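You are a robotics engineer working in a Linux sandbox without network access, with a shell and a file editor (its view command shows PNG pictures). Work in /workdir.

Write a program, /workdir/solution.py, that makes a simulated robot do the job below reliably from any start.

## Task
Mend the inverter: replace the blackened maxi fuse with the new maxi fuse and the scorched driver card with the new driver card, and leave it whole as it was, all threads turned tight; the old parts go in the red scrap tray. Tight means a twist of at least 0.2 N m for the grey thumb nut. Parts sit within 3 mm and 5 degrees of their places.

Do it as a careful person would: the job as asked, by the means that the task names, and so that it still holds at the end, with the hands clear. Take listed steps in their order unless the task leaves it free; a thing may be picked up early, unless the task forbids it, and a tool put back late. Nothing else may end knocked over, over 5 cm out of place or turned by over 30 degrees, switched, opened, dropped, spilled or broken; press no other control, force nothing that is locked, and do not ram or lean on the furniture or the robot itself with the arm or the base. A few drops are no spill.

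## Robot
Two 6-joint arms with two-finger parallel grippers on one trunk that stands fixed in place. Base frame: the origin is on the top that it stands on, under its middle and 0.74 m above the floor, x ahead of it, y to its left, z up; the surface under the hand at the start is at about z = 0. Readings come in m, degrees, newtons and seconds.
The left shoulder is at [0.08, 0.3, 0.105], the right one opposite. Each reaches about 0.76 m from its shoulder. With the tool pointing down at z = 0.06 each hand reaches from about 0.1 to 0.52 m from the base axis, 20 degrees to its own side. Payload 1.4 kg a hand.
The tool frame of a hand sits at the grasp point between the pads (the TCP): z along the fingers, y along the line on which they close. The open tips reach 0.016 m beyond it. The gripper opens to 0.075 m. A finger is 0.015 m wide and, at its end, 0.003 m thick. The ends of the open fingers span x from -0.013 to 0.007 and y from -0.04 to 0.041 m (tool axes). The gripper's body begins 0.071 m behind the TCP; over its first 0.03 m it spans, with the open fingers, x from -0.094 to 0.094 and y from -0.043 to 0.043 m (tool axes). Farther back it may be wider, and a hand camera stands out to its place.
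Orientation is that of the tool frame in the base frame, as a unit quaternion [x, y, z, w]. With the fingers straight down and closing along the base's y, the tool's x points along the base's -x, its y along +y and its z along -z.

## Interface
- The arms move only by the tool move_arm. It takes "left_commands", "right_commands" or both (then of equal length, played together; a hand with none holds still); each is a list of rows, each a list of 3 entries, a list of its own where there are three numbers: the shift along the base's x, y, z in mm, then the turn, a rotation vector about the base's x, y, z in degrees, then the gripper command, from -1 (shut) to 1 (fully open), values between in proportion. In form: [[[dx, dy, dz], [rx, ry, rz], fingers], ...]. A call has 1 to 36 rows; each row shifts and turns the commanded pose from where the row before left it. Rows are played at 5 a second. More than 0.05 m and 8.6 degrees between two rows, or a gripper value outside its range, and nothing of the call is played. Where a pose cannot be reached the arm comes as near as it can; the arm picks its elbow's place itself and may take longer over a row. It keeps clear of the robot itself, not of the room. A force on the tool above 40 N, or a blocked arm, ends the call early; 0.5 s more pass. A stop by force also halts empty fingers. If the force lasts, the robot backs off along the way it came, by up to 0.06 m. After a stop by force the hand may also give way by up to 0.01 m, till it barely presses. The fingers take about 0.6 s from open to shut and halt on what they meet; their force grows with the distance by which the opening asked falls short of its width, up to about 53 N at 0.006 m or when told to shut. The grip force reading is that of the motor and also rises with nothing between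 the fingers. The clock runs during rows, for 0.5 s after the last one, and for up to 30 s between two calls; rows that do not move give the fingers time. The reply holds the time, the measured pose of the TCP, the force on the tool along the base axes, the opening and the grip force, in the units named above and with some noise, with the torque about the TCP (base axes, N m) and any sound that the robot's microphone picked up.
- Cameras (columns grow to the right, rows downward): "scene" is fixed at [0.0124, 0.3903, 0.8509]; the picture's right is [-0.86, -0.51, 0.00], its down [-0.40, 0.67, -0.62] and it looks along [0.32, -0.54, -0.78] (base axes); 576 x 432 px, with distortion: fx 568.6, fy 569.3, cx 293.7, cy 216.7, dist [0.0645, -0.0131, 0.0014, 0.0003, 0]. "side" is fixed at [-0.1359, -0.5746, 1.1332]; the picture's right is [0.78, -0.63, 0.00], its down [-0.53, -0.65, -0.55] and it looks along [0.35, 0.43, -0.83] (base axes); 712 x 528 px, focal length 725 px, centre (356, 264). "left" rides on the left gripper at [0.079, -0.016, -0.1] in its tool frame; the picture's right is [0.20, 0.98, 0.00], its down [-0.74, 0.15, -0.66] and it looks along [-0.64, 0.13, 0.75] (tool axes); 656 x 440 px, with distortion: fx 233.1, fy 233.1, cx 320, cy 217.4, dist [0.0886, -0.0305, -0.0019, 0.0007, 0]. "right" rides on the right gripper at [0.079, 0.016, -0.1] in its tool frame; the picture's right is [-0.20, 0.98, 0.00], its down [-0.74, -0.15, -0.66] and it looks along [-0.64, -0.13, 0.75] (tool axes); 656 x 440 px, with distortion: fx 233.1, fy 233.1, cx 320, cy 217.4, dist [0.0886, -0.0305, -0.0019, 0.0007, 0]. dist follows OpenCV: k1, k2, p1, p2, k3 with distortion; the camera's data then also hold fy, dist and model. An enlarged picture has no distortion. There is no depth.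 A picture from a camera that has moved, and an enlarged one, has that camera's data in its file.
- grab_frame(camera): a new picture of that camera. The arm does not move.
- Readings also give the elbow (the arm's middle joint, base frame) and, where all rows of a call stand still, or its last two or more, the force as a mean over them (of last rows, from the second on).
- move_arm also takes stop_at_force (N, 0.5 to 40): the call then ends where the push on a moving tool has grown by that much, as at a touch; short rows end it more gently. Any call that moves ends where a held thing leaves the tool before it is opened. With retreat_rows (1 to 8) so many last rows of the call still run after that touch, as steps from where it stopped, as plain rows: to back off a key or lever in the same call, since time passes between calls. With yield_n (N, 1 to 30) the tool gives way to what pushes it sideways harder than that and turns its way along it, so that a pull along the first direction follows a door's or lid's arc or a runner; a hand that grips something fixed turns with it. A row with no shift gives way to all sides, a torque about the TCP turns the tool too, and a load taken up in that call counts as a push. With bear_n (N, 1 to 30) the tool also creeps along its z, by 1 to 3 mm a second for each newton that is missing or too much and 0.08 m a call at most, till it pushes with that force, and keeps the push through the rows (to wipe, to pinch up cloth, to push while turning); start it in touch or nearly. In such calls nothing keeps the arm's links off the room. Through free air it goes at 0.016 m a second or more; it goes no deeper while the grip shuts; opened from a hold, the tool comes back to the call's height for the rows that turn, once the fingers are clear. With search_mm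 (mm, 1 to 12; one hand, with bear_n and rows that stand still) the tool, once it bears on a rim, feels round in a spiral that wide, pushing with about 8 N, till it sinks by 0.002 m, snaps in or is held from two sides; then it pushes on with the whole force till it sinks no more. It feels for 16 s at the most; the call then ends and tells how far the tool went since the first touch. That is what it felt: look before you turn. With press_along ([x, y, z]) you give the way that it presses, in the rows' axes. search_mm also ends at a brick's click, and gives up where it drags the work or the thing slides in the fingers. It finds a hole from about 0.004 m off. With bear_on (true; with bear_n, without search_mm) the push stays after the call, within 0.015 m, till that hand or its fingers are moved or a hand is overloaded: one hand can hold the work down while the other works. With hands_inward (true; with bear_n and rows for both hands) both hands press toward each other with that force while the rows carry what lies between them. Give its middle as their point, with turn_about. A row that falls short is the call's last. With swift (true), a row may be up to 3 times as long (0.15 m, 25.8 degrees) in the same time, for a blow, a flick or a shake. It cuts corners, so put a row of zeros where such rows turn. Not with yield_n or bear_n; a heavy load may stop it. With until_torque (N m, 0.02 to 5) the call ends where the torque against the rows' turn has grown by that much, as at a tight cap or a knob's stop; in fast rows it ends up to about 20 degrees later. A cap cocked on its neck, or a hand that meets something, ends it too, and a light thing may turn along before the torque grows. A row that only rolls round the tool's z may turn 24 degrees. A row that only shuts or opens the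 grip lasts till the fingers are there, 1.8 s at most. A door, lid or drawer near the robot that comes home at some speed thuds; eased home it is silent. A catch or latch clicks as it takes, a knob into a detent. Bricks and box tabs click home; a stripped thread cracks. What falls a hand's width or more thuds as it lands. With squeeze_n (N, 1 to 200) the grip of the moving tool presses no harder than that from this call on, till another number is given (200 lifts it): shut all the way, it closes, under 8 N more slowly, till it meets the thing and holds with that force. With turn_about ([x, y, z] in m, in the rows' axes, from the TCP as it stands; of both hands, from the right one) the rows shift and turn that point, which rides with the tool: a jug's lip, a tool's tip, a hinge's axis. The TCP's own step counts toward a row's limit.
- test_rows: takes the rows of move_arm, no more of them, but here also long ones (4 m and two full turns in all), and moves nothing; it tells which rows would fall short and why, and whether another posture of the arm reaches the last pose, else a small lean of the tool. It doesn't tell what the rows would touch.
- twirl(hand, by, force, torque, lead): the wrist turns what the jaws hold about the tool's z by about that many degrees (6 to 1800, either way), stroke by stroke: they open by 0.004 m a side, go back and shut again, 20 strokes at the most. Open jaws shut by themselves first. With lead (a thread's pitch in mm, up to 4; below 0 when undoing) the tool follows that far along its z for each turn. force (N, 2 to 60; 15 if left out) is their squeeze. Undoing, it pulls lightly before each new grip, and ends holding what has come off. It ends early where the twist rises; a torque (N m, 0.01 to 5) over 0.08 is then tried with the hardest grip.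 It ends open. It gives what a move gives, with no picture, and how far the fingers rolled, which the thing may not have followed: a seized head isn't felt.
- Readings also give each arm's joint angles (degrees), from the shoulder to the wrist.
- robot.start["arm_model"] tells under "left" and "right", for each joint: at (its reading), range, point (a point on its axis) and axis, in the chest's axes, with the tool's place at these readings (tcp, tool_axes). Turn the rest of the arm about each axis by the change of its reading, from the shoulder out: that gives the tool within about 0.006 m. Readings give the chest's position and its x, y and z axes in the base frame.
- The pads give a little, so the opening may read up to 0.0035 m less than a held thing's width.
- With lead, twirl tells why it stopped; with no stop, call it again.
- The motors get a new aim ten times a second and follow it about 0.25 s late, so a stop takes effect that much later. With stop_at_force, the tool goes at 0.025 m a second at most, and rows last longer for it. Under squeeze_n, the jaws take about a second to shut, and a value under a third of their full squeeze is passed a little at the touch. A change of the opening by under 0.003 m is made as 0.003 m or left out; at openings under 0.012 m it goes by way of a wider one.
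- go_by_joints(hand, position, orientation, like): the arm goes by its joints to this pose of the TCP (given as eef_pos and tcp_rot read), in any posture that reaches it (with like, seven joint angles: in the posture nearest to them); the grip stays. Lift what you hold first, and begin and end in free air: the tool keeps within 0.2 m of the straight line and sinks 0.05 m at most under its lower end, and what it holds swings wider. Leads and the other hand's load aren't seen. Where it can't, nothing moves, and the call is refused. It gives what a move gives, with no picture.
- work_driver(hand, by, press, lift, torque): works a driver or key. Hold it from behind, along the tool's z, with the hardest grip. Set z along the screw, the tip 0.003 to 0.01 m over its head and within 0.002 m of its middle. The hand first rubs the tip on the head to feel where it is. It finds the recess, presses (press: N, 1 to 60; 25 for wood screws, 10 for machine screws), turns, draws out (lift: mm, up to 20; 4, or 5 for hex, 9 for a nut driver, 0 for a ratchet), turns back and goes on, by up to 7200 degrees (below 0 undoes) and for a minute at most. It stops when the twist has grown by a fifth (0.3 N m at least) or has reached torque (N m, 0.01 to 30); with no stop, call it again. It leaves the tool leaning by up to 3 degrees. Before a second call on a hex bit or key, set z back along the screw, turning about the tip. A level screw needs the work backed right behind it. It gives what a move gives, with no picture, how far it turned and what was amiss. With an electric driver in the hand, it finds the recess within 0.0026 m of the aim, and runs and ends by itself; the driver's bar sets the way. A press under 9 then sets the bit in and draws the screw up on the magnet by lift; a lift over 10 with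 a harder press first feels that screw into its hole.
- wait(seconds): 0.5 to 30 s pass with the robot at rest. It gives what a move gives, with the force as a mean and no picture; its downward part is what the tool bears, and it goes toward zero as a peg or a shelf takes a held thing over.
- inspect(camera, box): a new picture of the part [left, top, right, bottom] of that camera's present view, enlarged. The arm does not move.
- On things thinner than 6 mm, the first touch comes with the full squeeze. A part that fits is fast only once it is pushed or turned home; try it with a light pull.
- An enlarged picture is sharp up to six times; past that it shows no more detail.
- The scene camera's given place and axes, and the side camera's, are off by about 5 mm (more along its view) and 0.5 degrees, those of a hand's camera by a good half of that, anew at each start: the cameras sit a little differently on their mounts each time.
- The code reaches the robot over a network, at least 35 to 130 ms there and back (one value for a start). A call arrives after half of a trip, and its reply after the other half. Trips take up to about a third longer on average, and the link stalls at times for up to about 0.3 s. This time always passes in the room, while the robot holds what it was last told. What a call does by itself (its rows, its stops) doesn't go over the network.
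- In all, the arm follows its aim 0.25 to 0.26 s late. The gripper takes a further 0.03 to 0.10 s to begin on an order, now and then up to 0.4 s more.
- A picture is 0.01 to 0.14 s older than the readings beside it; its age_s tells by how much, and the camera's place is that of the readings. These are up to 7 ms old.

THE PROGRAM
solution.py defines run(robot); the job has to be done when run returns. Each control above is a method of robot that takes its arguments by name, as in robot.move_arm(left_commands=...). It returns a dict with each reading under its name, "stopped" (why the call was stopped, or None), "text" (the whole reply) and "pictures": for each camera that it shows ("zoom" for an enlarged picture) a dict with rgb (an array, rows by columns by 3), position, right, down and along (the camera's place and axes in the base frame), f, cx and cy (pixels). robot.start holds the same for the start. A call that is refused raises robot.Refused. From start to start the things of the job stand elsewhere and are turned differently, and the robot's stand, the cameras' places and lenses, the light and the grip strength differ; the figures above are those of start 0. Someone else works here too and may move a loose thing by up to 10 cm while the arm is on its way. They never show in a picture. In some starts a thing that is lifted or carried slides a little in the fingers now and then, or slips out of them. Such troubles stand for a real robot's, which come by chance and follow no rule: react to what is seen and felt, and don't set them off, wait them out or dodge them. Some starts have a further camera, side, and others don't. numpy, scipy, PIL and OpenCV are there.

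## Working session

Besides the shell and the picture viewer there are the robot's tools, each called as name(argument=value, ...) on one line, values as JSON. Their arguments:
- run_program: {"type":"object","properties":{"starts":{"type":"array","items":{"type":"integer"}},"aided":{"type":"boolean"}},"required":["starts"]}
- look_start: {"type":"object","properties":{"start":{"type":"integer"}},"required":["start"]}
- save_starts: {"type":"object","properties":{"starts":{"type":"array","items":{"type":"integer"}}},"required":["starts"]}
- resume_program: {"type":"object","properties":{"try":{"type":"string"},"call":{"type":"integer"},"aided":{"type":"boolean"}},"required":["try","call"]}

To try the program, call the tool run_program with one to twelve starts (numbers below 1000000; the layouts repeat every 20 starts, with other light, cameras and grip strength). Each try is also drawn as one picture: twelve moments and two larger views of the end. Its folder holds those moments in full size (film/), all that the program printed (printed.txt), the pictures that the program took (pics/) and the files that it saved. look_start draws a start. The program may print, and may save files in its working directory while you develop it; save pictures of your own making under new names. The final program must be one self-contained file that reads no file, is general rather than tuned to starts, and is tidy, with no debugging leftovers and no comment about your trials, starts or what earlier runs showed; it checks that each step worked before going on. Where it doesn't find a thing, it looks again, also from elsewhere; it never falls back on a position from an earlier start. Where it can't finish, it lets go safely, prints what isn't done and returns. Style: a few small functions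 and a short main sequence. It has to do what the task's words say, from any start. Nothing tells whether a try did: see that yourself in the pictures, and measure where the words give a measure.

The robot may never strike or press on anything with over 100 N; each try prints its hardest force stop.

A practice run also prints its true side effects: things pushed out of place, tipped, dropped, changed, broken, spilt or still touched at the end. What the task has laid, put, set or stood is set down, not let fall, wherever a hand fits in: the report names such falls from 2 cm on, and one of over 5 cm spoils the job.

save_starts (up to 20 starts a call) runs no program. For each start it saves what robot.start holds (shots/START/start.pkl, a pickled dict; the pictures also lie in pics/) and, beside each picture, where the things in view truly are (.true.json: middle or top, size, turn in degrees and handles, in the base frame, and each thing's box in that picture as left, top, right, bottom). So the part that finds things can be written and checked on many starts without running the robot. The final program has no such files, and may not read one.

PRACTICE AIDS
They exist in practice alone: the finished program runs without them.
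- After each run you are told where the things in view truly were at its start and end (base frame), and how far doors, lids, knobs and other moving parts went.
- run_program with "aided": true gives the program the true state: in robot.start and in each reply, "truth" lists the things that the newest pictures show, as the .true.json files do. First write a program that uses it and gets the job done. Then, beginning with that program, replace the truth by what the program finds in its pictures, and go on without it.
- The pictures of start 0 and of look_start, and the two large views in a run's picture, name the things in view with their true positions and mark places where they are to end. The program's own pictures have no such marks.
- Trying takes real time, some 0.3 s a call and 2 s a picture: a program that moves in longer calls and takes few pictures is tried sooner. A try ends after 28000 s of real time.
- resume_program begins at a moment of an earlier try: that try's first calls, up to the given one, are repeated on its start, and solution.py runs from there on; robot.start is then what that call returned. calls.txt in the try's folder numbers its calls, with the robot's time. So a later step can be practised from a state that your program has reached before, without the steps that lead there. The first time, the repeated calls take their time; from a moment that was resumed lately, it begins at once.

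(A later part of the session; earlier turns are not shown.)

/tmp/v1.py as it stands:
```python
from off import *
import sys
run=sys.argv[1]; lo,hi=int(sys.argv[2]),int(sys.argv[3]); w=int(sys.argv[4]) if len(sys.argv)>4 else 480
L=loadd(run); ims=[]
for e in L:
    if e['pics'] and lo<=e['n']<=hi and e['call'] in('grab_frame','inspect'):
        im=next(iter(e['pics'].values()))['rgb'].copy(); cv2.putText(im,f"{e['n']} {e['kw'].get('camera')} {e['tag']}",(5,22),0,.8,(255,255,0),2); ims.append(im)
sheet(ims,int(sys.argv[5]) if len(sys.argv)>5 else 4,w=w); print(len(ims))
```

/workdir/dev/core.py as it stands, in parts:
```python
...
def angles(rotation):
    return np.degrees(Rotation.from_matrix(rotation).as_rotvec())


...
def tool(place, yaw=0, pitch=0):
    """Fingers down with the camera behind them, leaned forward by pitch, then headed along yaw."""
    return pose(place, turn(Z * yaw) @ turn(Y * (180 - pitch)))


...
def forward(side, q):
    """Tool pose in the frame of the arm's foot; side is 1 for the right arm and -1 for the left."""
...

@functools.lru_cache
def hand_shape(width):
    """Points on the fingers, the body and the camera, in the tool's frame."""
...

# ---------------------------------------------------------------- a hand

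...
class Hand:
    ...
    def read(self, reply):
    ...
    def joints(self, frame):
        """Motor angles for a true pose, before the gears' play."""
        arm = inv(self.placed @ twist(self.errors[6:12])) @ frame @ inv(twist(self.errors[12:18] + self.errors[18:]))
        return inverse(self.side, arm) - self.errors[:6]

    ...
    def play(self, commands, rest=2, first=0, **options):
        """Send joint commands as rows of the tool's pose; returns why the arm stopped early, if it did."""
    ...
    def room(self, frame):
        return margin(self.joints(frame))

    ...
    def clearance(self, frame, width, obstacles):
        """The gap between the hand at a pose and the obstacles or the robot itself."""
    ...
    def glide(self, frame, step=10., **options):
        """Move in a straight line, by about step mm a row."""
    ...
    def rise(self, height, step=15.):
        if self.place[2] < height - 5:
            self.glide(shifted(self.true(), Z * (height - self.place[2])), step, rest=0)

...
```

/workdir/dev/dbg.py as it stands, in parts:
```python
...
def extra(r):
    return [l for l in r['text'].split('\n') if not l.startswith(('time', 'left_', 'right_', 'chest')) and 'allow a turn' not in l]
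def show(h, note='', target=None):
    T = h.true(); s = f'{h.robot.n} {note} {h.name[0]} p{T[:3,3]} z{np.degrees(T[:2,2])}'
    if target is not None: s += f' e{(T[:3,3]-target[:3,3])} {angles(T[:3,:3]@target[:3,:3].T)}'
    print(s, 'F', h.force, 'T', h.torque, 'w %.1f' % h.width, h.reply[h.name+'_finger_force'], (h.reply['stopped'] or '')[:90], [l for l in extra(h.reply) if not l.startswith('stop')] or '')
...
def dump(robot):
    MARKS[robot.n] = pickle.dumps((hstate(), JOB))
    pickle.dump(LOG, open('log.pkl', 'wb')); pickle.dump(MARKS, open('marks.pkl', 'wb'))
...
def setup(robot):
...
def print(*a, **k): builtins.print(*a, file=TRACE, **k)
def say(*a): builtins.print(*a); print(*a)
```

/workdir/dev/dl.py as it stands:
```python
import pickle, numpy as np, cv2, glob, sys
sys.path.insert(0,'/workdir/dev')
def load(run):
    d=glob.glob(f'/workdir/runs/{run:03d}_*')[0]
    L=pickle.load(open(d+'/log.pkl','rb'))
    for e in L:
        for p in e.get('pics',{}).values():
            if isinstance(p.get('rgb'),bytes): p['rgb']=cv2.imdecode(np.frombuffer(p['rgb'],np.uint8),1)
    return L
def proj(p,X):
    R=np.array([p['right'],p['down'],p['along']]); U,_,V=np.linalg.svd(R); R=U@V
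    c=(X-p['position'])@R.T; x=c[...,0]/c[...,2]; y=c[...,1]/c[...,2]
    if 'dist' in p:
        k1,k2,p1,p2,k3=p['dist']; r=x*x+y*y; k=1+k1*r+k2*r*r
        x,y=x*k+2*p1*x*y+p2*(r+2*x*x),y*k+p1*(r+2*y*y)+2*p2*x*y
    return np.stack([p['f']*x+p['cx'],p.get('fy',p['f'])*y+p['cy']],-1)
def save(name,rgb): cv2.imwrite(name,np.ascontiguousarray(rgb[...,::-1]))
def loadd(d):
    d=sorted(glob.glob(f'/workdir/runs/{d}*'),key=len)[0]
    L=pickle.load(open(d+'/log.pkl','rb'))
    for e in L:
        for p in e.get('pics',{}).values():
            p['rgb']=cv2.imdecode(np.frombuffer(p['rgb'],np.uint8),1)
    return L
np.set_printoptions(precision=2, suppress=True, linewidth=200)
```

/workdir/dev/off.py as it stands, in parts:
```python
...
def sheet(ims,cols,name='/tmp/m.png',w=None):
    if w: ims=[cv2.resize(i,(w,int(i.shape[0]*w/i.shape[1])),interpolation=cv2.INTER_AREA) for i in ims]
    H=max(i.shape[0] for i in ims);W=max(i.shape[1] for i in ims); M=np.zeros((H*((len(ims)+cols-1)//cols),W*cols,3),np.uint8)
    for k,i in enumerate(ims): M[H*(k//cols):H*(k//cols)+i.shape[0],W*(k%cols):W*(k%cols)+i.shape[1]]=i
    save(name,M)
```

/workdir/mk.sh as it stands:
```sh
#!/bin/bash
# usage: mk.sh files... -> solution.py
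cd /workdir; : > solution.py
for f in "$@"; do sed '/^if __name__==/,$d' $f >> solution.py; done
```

View /tmp/m.png

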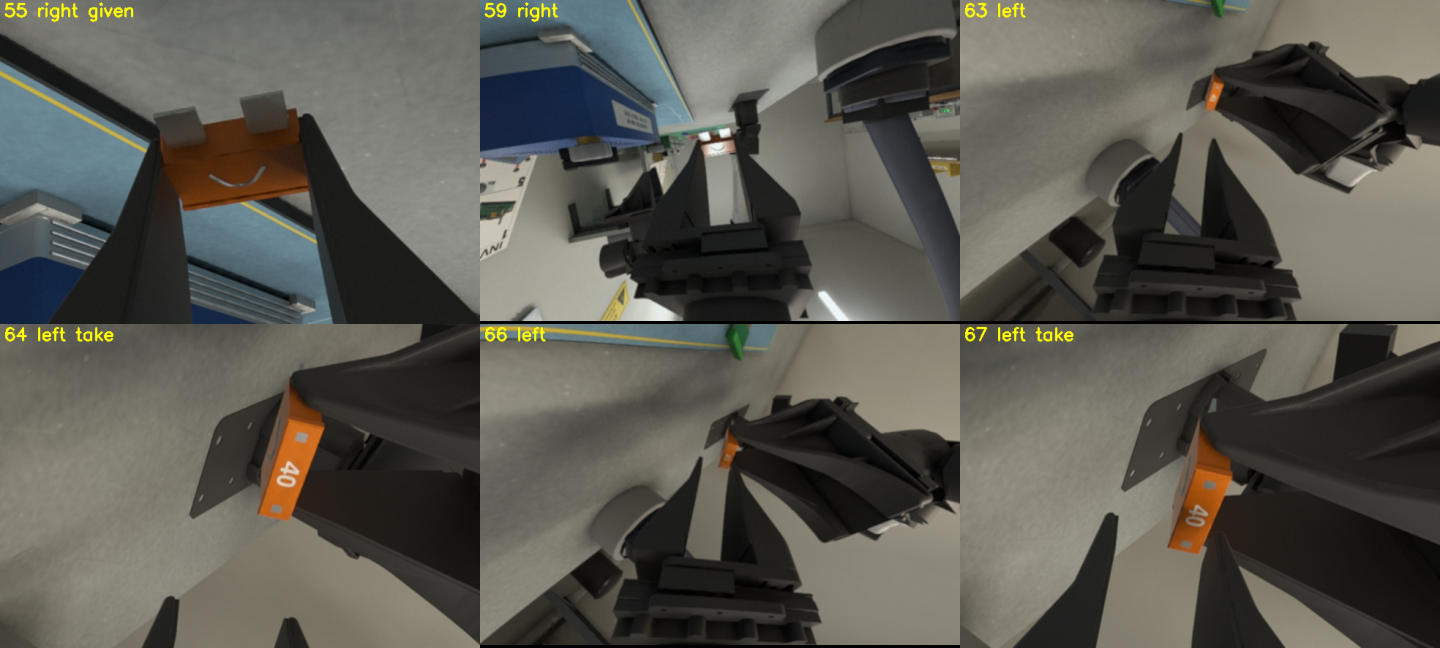

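```bash
cd /workdir && cat > dev/e14.py <<'E'

def probe(h, frame):
    before, after = forward(h.side, h.command), forward(h.side, h.joints(frame))
    row = [(after[:3, 3] - before[:3, 3]).tolist(), angles(after[:3, :3] @ before[:3, :3].T).tolist(), 1]
    r = h.robot.test_rows(**{h.name + '_commands': [row]})
    return r
def wiggle(h):
    c = h.command.copy(); out = []
    for s in (1, -1, 1, -1):
        h.play([c + 3 * s], rest=4); out.append(h.command - h.q)
    print('mid', np.mean(out, 0), 'band', (out[0] - out[1] + out[2] - out[3]) / 4); h.play([c])
def sync(h, q):
    f = h.foot @ forward(h.side, q); t = h.reply['time']
    r = h.robot.go_by_joints(hand=h.name, position=(f[:3, 3] / 1000).tolist(), orientation=Rotation.from_matrix(f[:3, :3]).as_quat().tolist())
    h.read(r); h.command = q.copy(); print('sync', h.command - h.q, r['time'] - t, r['stopped'], extra(r))
def run(robot):
    robot, L, R = setup(robot)
    try:
        wiggle(R)
        for f in (tool((300, -200, 130), 20), tool((110, -80, 20), -5, 25), tool((700, -200, 130), 20), tool((398, 294, 120), 60, 50)):
            r = probe(R, R.base @ f); print({k: v for k, v in r.items()})
        sync(R, R.q); wiggle(R)
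        sync(R, R.joints(R.base @ tool((200, -450, 100), -50))); wiggle(R)
        R.glide(R.base @ tool((200, -450, -30), -50), 4, stop_at_force=12); show(R, 'stop'); R.rise(100); wiggle(R)
        sync(R, R.q); wiggle(R)
        R.glide(R.base @ tool((200, -450, -5), -50), 4); show(R, 'press'); sync(R, R.q); show(R); R.rise(100); wiggle(R)
        n = 0; t0 = time.time()
        for yaw, pitch in ((0, 25), (0, 0), (90, 0), (90, 25), (150, 0), (60, -25)):
            print(yaw, pitch)
            for y in (-160, -130, -100, -70, -40):
                s = ''
                for x in range(30, 181, 15):
                    f = R.base @ tool((x, y, 17), yaw, pitch)
                    if R.room(f) < 1: s += '     -   '; continue
                    r = probe(R, f); s += ' %s%6.0f ' % ('X' if 'body' in r['text'] else '.', R.clearance(f, 75, [])); n += 1
                print(y, s)
        print(n, time.time() - t0)
    except Exception:
        import traceback; say(traceback.format_exc()[-600:])
    finally: dump(robot)
E
python3 - <<'E'
s=open('/workdir/dev/core.py').read()
a=s.index('@functools.lru_cache\ndef hand_shape'); b=s.index('# ---------------------------------------------------------------- a hand')
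s=s[:a]+'''def finger(width, side, levels):
    """Points on a finger at some levels along the tool's z."""
    points = []
    for z in levels:
        back, thick = np.interp(-z, [-16, 30, 45, 49], [4, 51, 74, 95]), np.interp(-z, [-16, 8, 55], [3, 6, 21])
        points += [(x, side * (width / 2 + y), z) for x in np.linspace(-back, 7, 2 + int(back / 12)) for y in (0, thick)]
    return np.array(points)


@functools.lru_cache
def hand_shape(width):
    """Points on the fingers, the body and the camera, in the tool's frame."""
    camera = [(82 + x, y, -110 + z) for x in (-16, 16) for y in (-30, 0, 30) for z in (-16, 16)]
    stalk = [(x, 0, -116) for x in range(-10, 70, 12)]
    body = [(x, y, z) for x in (-94, -69, -44, -18, 7) for y in (-43, -22, 0, 22, 43) for z in (-66, -88)]
    motor = [(-44 + x, y, z) for x in (-46, 0, 30) for y in (-30, 0, 30) for z in range(-112, -240, -28)]
    return np.vstack([camera, stalk, body, motor] + [finger(width, side, np.r_[16:-50:-8.125, -63]) for side in (-1, 1)])

'''+s[b:]
open('/workdir/dev/core.py','w').write(s)
E
./mk.sh dev/core.py dev/parts.py dev/dbg.py dev/e14.py
```

```text
(no output)
```

run_program(starts=[1])

```text
start 1: the program ran to its end; ended at 96 s after 372 calls; force stops 0; side effects: none; picture: runs/018_start1/film.png
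truly, at the start (base frame, m): inverter guard middle [0.325, -0.05, 0.069], turned -90.0 degrees; inverter cover middle [0.325, -0.05, 0.067], turned -90.0 degrees; new maxi fuse middle [0.29, -0.186, 0.013], turned 96.0 degrees; new driver card middle [0.261, -0.348, 0.012], turned -106.0 degrees; grey thumb nut middle [0.274, 0.036, 0.088], turned -90.0 degrees; grey thumb nut middle [0.376, 0.036, 0.088], turned -90.0 degrees; grey thumb nut middle [0.273, -0.136, 0.088], turned -90.0 degrees; grey thumb nut middle [0.376, -0.136, 0.088], turned -90.0 degrees; inv scrap top [0.409, -0.252, 0.012], turned 118.0 degrees; red scrap tray middle [0.409, -0.252, 0.021], turned 118.0 degrees; repair kit board middle [0.375, -0.05, 0.011], turned -90.0 degrees; inverter chassis middle [0.325, -0.044, 0.048], turned -90.0 degrees; inverter leaflet middle [0.643, -0.05, 0.133], turned -90.0 degrees
truly, at the end (base frame, m): inverter guard middle [0.325, -0.05, 0.069], turned -90.0 degrees; inverter cover middle [0.325, -0.05, 0.067], turned -90.0 degrees; new maxi fuse middle [0.29, -0.186, 0.013], turned 96.0 degrees; new driver card middle [0.261, -0.348, 0.012], turned -106.0 degrees; grey thumb nut middle [0.274, 0.037, 0.088], turned -90.0 degrees; grey thumb nut middle [0.377, 0.037, 0.088], turned -90.0 degrees; grey thumb nut middle [0.274, -0.136, 0.088], turned -90.0 degrees; grey thumb nut middle [0.377, -0.136, 0.088], turned -90.0 degrees; inv scrap top [0.409, -0.252, 0.012], turned 118.0 degrees; red scrap tray middle [0.409, -0.252, 0.021], turned 118.0 degrees; inverter chassis middle [0.325, -0.043, 0.048], turned -90.0 degrees; repair kit board middle [0.375, -0.05, 0.011], turned -90.0 degrees; inverter leaflet middle [0.643, -0.05, 0.133], turned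 -90.0 degrees
```

```bash
cd /workdir && cut -c1-600 runs/018_start1/trace.txt
```

```text
mid [ 0.08  0.15 -0.37  0.12 -0.02  0.16] band [0.34 1.03 0.46 0.78 0.61 0.64]
{'stopped': None, 'text': 'every row is in reach', 'every row is in reach': '', 'pictures': {}}
{'stopped': None, 'text': 'every row is in reach', 'every row is in reach': '', 'pictures': {}}
{'stopped': None, 'text': 'every row is in reach', 'every row is in reach': '', 'pictures': {}}
{'stopped': None, 'text': 'every row is in reach', 'every row is in reach': '', 'pictures': {}}
sync [ 0.08  0.18 -0.13  0.18  0.    0.07] 1.0999999999999996 None []
mid [ 0.08  0.1  -0.29  0.03 -0.07  0.14] band [0.38 0.84 0.78 0.52 0.56 0.66]
sync [-0.67 -0.99  0.88 -1.76 -0.28  0.81] 1.3999999999999986 None []
mid [-0.05 -0.08 -0.14  0.06 -0.08 -0.05] band [0.28 0.83 0.6  0.55 0.54 0.6 ]
22 stop r p[-130.38 -408.47   25.07] z[ 0.3  -0.29] F [-1.6  0.1  2.8] T [ 0.07 -0.22  0.01] w 75.0 0.0 stopped in row 25 (right hand): the force on the tool changed by as much as was asked; the 
mid [-0.6  -0.56  0.02 -0.5  -0.6  -1.  ] band [0.28 0.62 0.79 0.65 0.69 0.46]
sync [-0.01  0.11 -0.03  0.07 -0.06 -0.01] 0.7999999999999972 None []
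mid [ 0.01 -0.1  -0.07 -0.15 -0.13  0.02] band [0.56 0.68 0.91 0.64 0.57 0.83]
35 press r p[-131.57 -407.66   21.27] z[ 0.09 -0.2 ] F [-4.2 -3.1 26.5] T [ 0.58 -0.79 -0.04] w 74.5 0.0  
sync [ 0.03  0.67  0.33 -0.38  0.01 -0.08] 0.7999999999999972 None []
36  r p[-130.61 -408.65   24.23] z[ 0.49 -0.64] F [-1.7  0.8  5. ] T [ 0.09 -0.25 -0.08] w 75.0 0.0  
mid [ 0.04 -0.3   0.32 -0.22  0.01  0.06] band [0.54 0.72 0.82 0.52 0.67 0.79]
0 25
-160  X    21  X    21  X    22  X    23  X    25  X    28  X    31  X    37  X    44  .    51  .    50 
-130  X     3  X    10  X    10  X    13  X    27  X    47  X    55  X    54  X    56  .    60  .    66 
-100  X   -24  X   -22  X   -19  X    -4  X    18  X    30  X    27  X    27  X    29  .    35  .    42 
-70  X   -26  X   -21  X    -9  X     2  X     3  X     2  X     2  X     2  .     5  .    10  .    19 
-40  X   -35  X   -27  X   -13  X   -11  X   -24  X   -27  X   -25  X   -26  X   -18  X    -9  .     4 
0 0
-160  X    23  X    24  X    24  X    25  X    27  X    31  X    38  .    47  .    53  .    54  .    54 
-130  X    34  X    39  X    46  X    53  X    55  X    58  X    64  .    70  .    79  .    82  .    83 
-100  X     7  X    14  X    24  X    35  X    41  X    41  X    44  .    49  .    56  .    65  .    76 
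-70  X   -18  X    -6  X     7  X    12  X    12  X    14  X    20  .    27  .    37  .    48  .    60 
-40  X   -29  X   -18  X   -18  X   -17  X   -18  X   -11  .     1  .    15  .    26  .    39  .    52 
90 0
-160  X   -20  X   -17  X   -20  X   -17  X   -20  X   -17  X    -9  X     2  X    14  X    27  X    40 
-130  X   -19  X    -2  X    -3  X     1  X     9  X    11  X    16  X    23  X    32  X    43  X    54 
-100  X   -29  X   -29  X   -32  X   -20  X    -6  X     9  X    24  X    37  X    50  X    61  X    70 
-70  X   -30  X   -30  X   -35  X   -21  X    -6  X     9  X    22  X    35  X    50  X    64  X    78 
-40  X   -40  X   -43  X   -36  X   -22  X    -7  X     7  X    21  X    35  X    50  X    64  X    78 
90 25
-160  X   -40  X   -29  X   -40  X   -29  X   -40  X   -32  X   -20  X    -8  X     6  X    19  X    33 
-130  X   -25  X   -22  X   -26  X   -22  X   -25  X   -23  X   -15  X    -3  X    10  X    23  X    36 
-100  X    -2  X     0  X    -2  X     0  X    -2  X    -0  X     5  X    13  X    23  X    35  X    47 
-70  X   -22  X   -19  X   -20  X    -6  X     5  X    17  X    31  X    37  X    45  X    54  X    65 
-40  X   -30  X   -31  X   -29  X   -16  X    -2  X    12  X    26  X    41  X    55  X    69  X    83 
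150 0
-160  X     5  X    15  X    18  X    17  X    24  X    30  X    35  X    42  X    49  X    56  X    63 
-130  X   -14  X   -16  X   -11  X   -10  X     7  X    22  X    33  X    44  X    56  X    68  X    81 
-100  X   -23  X   -28  X   -31  X   -17  X    -5  X     8  X    21  X    33  X    46  X    59  X    71 
-70  X   -30  X   -33  X   -30  X   -28  X   -16  X    -4  X     8  X    21  X    32  X    42  X    53 
-40  X   -30  X   -23  X   -28  X   -26  X   -24  X   -19  X    -7  X     4  X    17  X    28  X    39 
60 -25
-160  X    -2  X     9  X    12  X    13  X    16  X    21  X    28  X    33  X    39  X    45  .    49 
-130  X   -17  X    -4  X     9  X    22  X    35  X    41  X    46  X    52  .    57  .    61  .    67 
-100  X   -29  X   -16  X    -3  X    10  X    23  X    37  X    50  .    63  .    72  .    75  .    77 
-70  X   -40  X   -28  X   -14  X    -1  X    13  .    26  .    39  .    52  .    66  .    80  .    85 
-40  X   -51  X   -38  X   -25  X   -12  X     2  .    16  .    31  .    45  .    60  .    75  .    89 
330 70.15805888175964
```

```bash
cd /workdir
export PYTHONPATH=$PYTHONPATH:/workdir/dev; python3 - <<'E'
from off import *
for d in ('012_start19','013_start19','012_start3'):
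    L=loadd(d); print(d,[(e['n'],e['call'][0],e['kw']['camera'][0]) for e in L if e['pics'] and e['call'] in('inspect','grab_frame')][-45:])
E
python3 /tmp/v1.py 013_start19 212 257 640 3
```

```text
012_start19 [(3, 'i', 'l'), (5, 'i', 'l'), (7, 'i', 'l'), (9, 'g', 'l'), (11, 'g', 'l'), (14, 'i', 'r'), (16, 'i', 'r'), (18, 'i', 'r'), (20, 'g', 'r'), (22, 'g', 'r'), (25, 'g', 'l'), (27, 'g', 'l'), (56, 'g', 'l'), (67, 'g', 'l'), (69, 'g', 'l'), (95, 'g', 'l'), (102, 'g', 'r'), (104, 'g', 'r'), (130, 'g', 'r'), (140, 'g', 'r'), (142, 'g', 'r'), (172, 'g', 'r'), (180, 'g', 'l'), (189, 'i', 'l'), (191, 'g', 'l'), (198, 'i', 'l'), (202, 'g', 'l'), (205, 'g', 'l'), (211, 'g', 'l'), (214, 'g', 'l'), (215, 'i', 'l')]
013_start19 [(216, 'g', 'l'), (217, 'i', 'l'), (219, 'g', 'l'), (220, 'i', 'l'), (222, 'g', 'l'), (223, 'i', 'l'), (224, 'i', 'l'), (228, 'g', 'l'), (237, 'i', 'l'), (239, 'g', 'l'), (242, 'i', 'l'), (247, 'g', 'l'), (250, 'g', 'l'), (257, 'g', 'l'), (260, 'g', 'l'), (261, 'i', 'l'), (263, 'g', 'l'), (264, 'i', 'l'), (266, 'g', 'l'), (267, 'i', 'l'), (268, 'i', 'l'), (270, 'g', 'l'), (271, 'i', 'l'), (272, 'i', 'l'), (274, 'g', 'l'), (275, 'i', 'l'), (276, 'i', 'l'), (278, 'g', 'l'), (279, 'i', 'l'), (280, 'i', 'l')]
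012_start3 [(3, 'i', 'l'), (5, 'i', 'l'), (7, 'i', 'l'), (9, 'g', 'l'), (11, 'g', 'l'), (14, 'i', 'r'), (16, 'i', 'r'), (18, 'i', 'r'), (20, 'g', 'r'), (22, 'g', 'r'), (25, 'g', 'l'), (27, 'g', 'l'), (55, 'g', 'l'), (62, 'g', 'l'), (64, 'g', 'l'), (100, 'g', 'l'), (107, 'g', 'l'), (109, 'g', 'l'), (146, 'g', 'l'), (154, 'g', 'l'), (156, 'g', 'l'), (187, 'g', 'l'), (194, 'g', 'l'), (200, 'i', 'l'), (202, 'g', 'l'), (207, 'i', 'l'), (211, 'g', 'l'), (214, 'g', 'l'), (220, 'g', 'l'), (223, 'g', 'l'), (224, 'i', 'l')]
14
```

View /tmp/m.png

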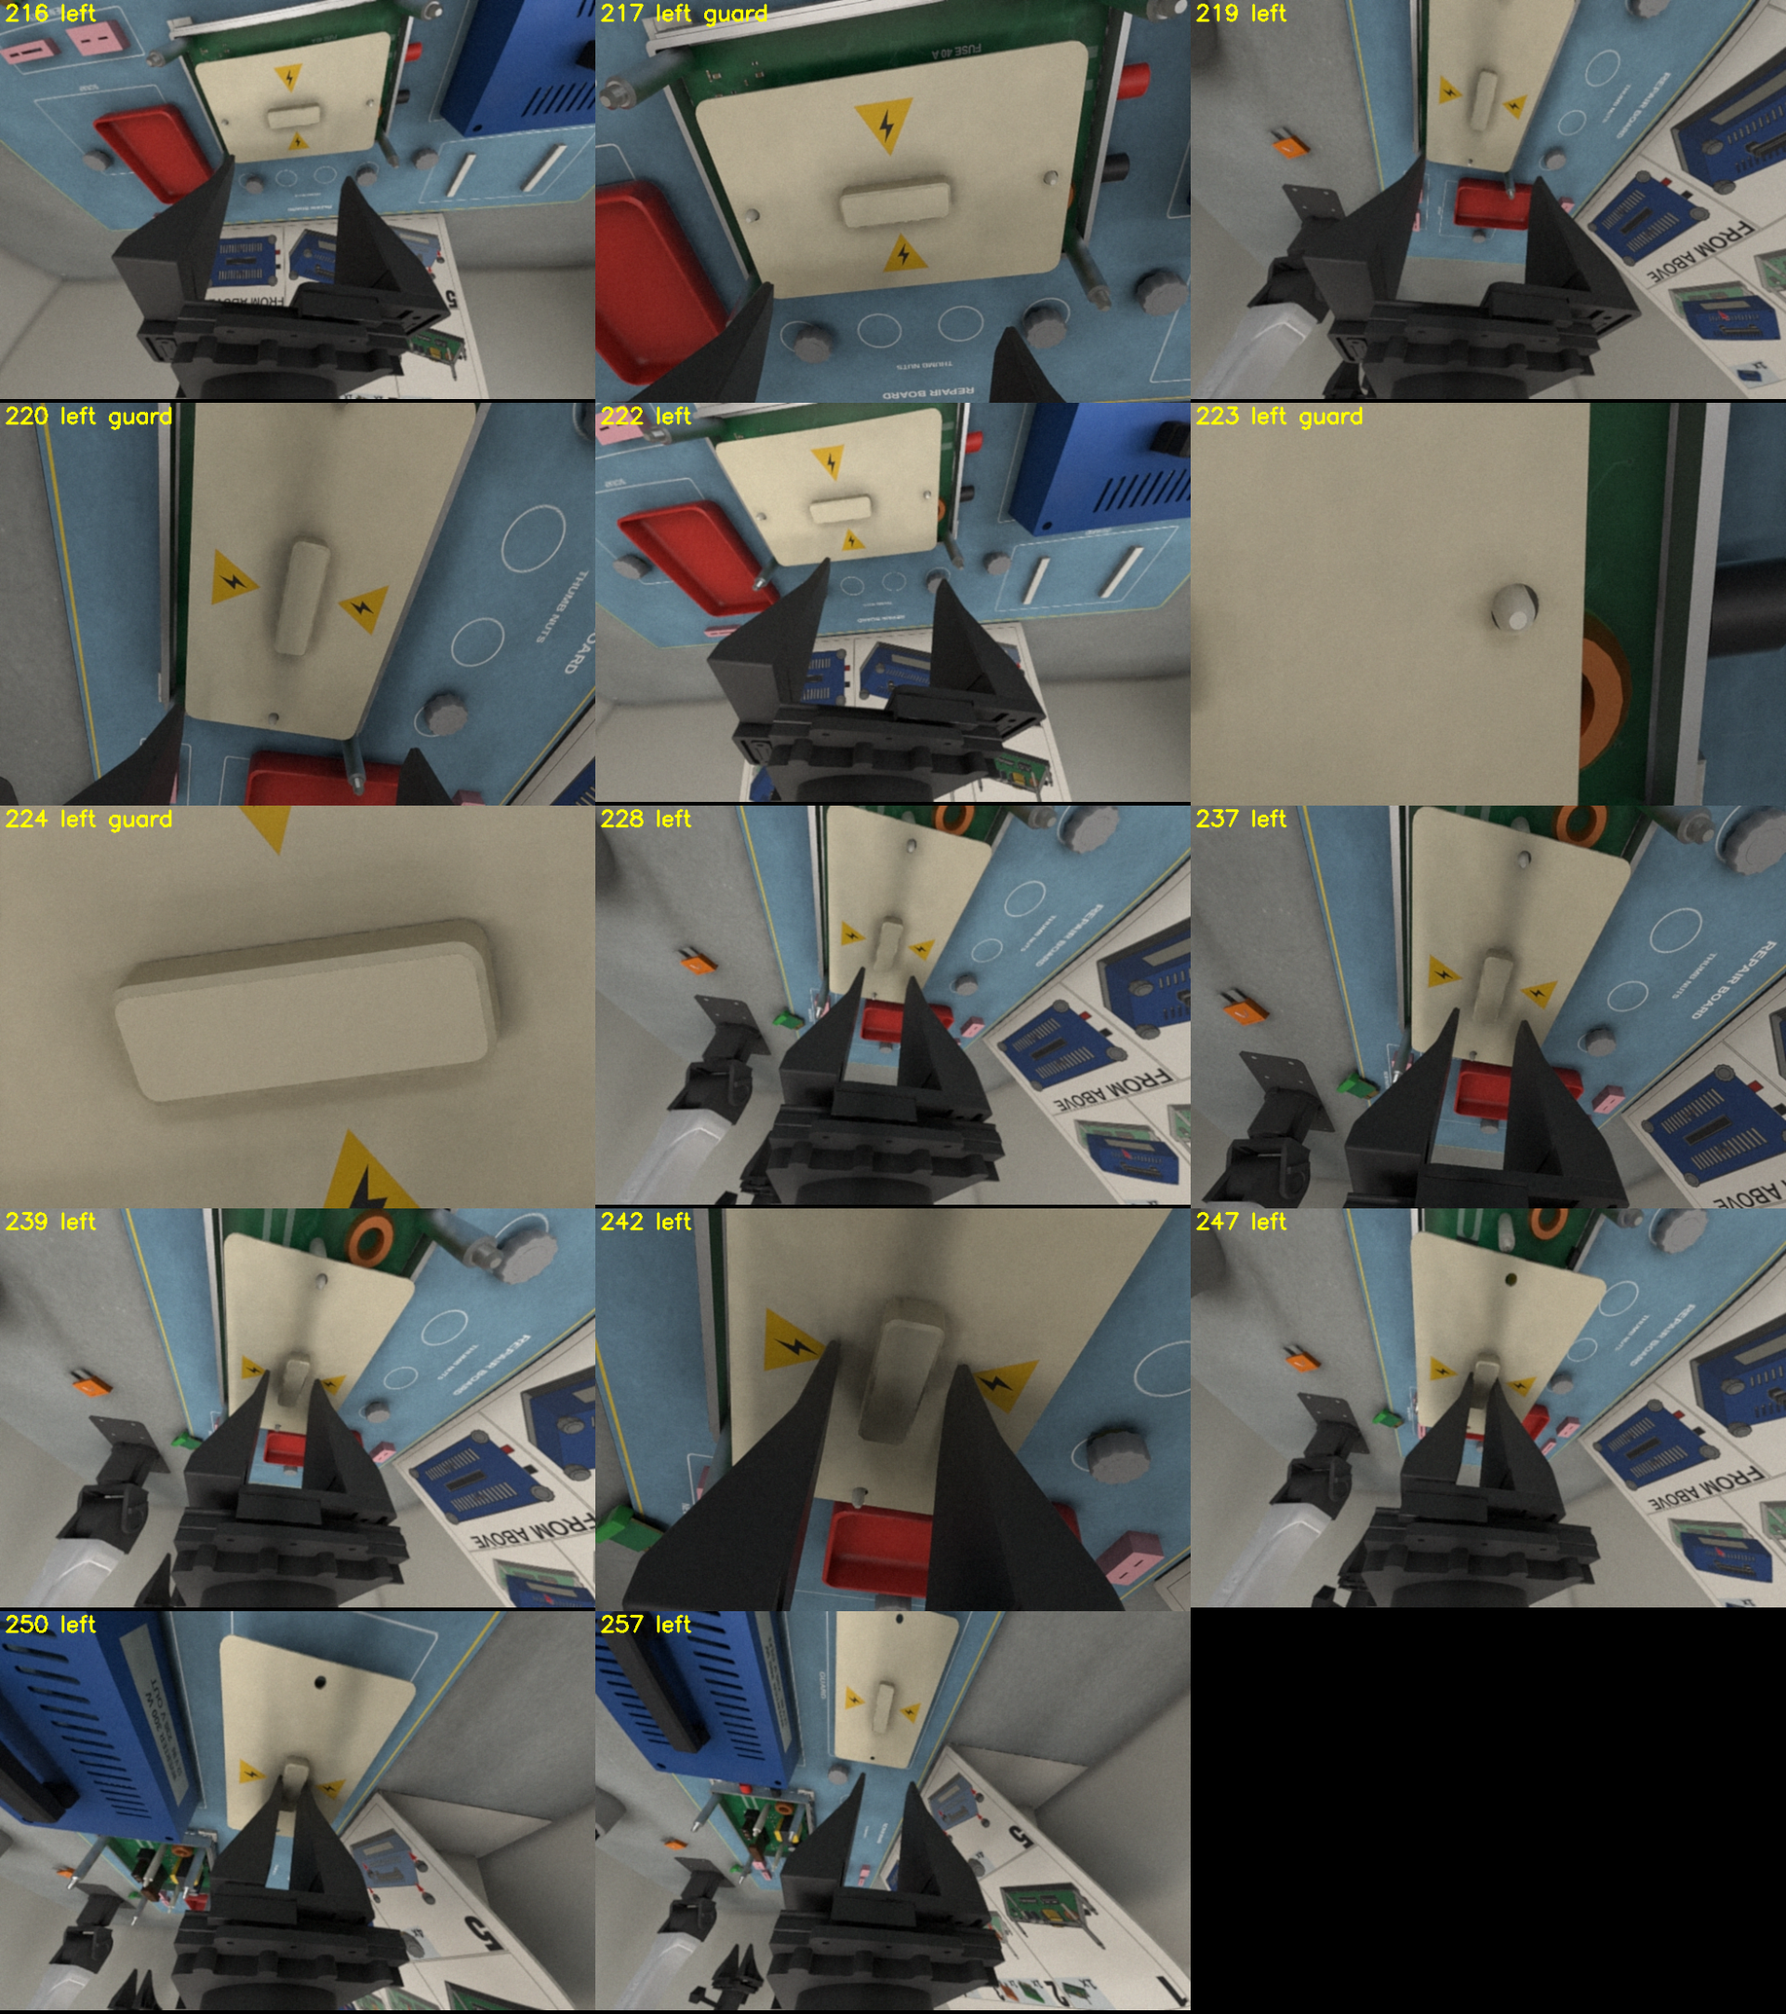

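```bash
cd /workdir && export PYTHONPATH=$PYTHONPATH:/workdir/dev; python3 - <<'E'
from off import *
L=loadd('012_start19'); ims=[]
for e in L:
    if e['n'] in (25,27,56,180,189,198,202,205,215):
        im=next(iter(e['pics'].values()))['rgb'].copy(); cv2.putText(im,f"{e['n']}",(5,22),0,.8,(255,255,0),2); ims.append(im)
sheet(ims,3,w=640)
E
```

```text
(no output)
```

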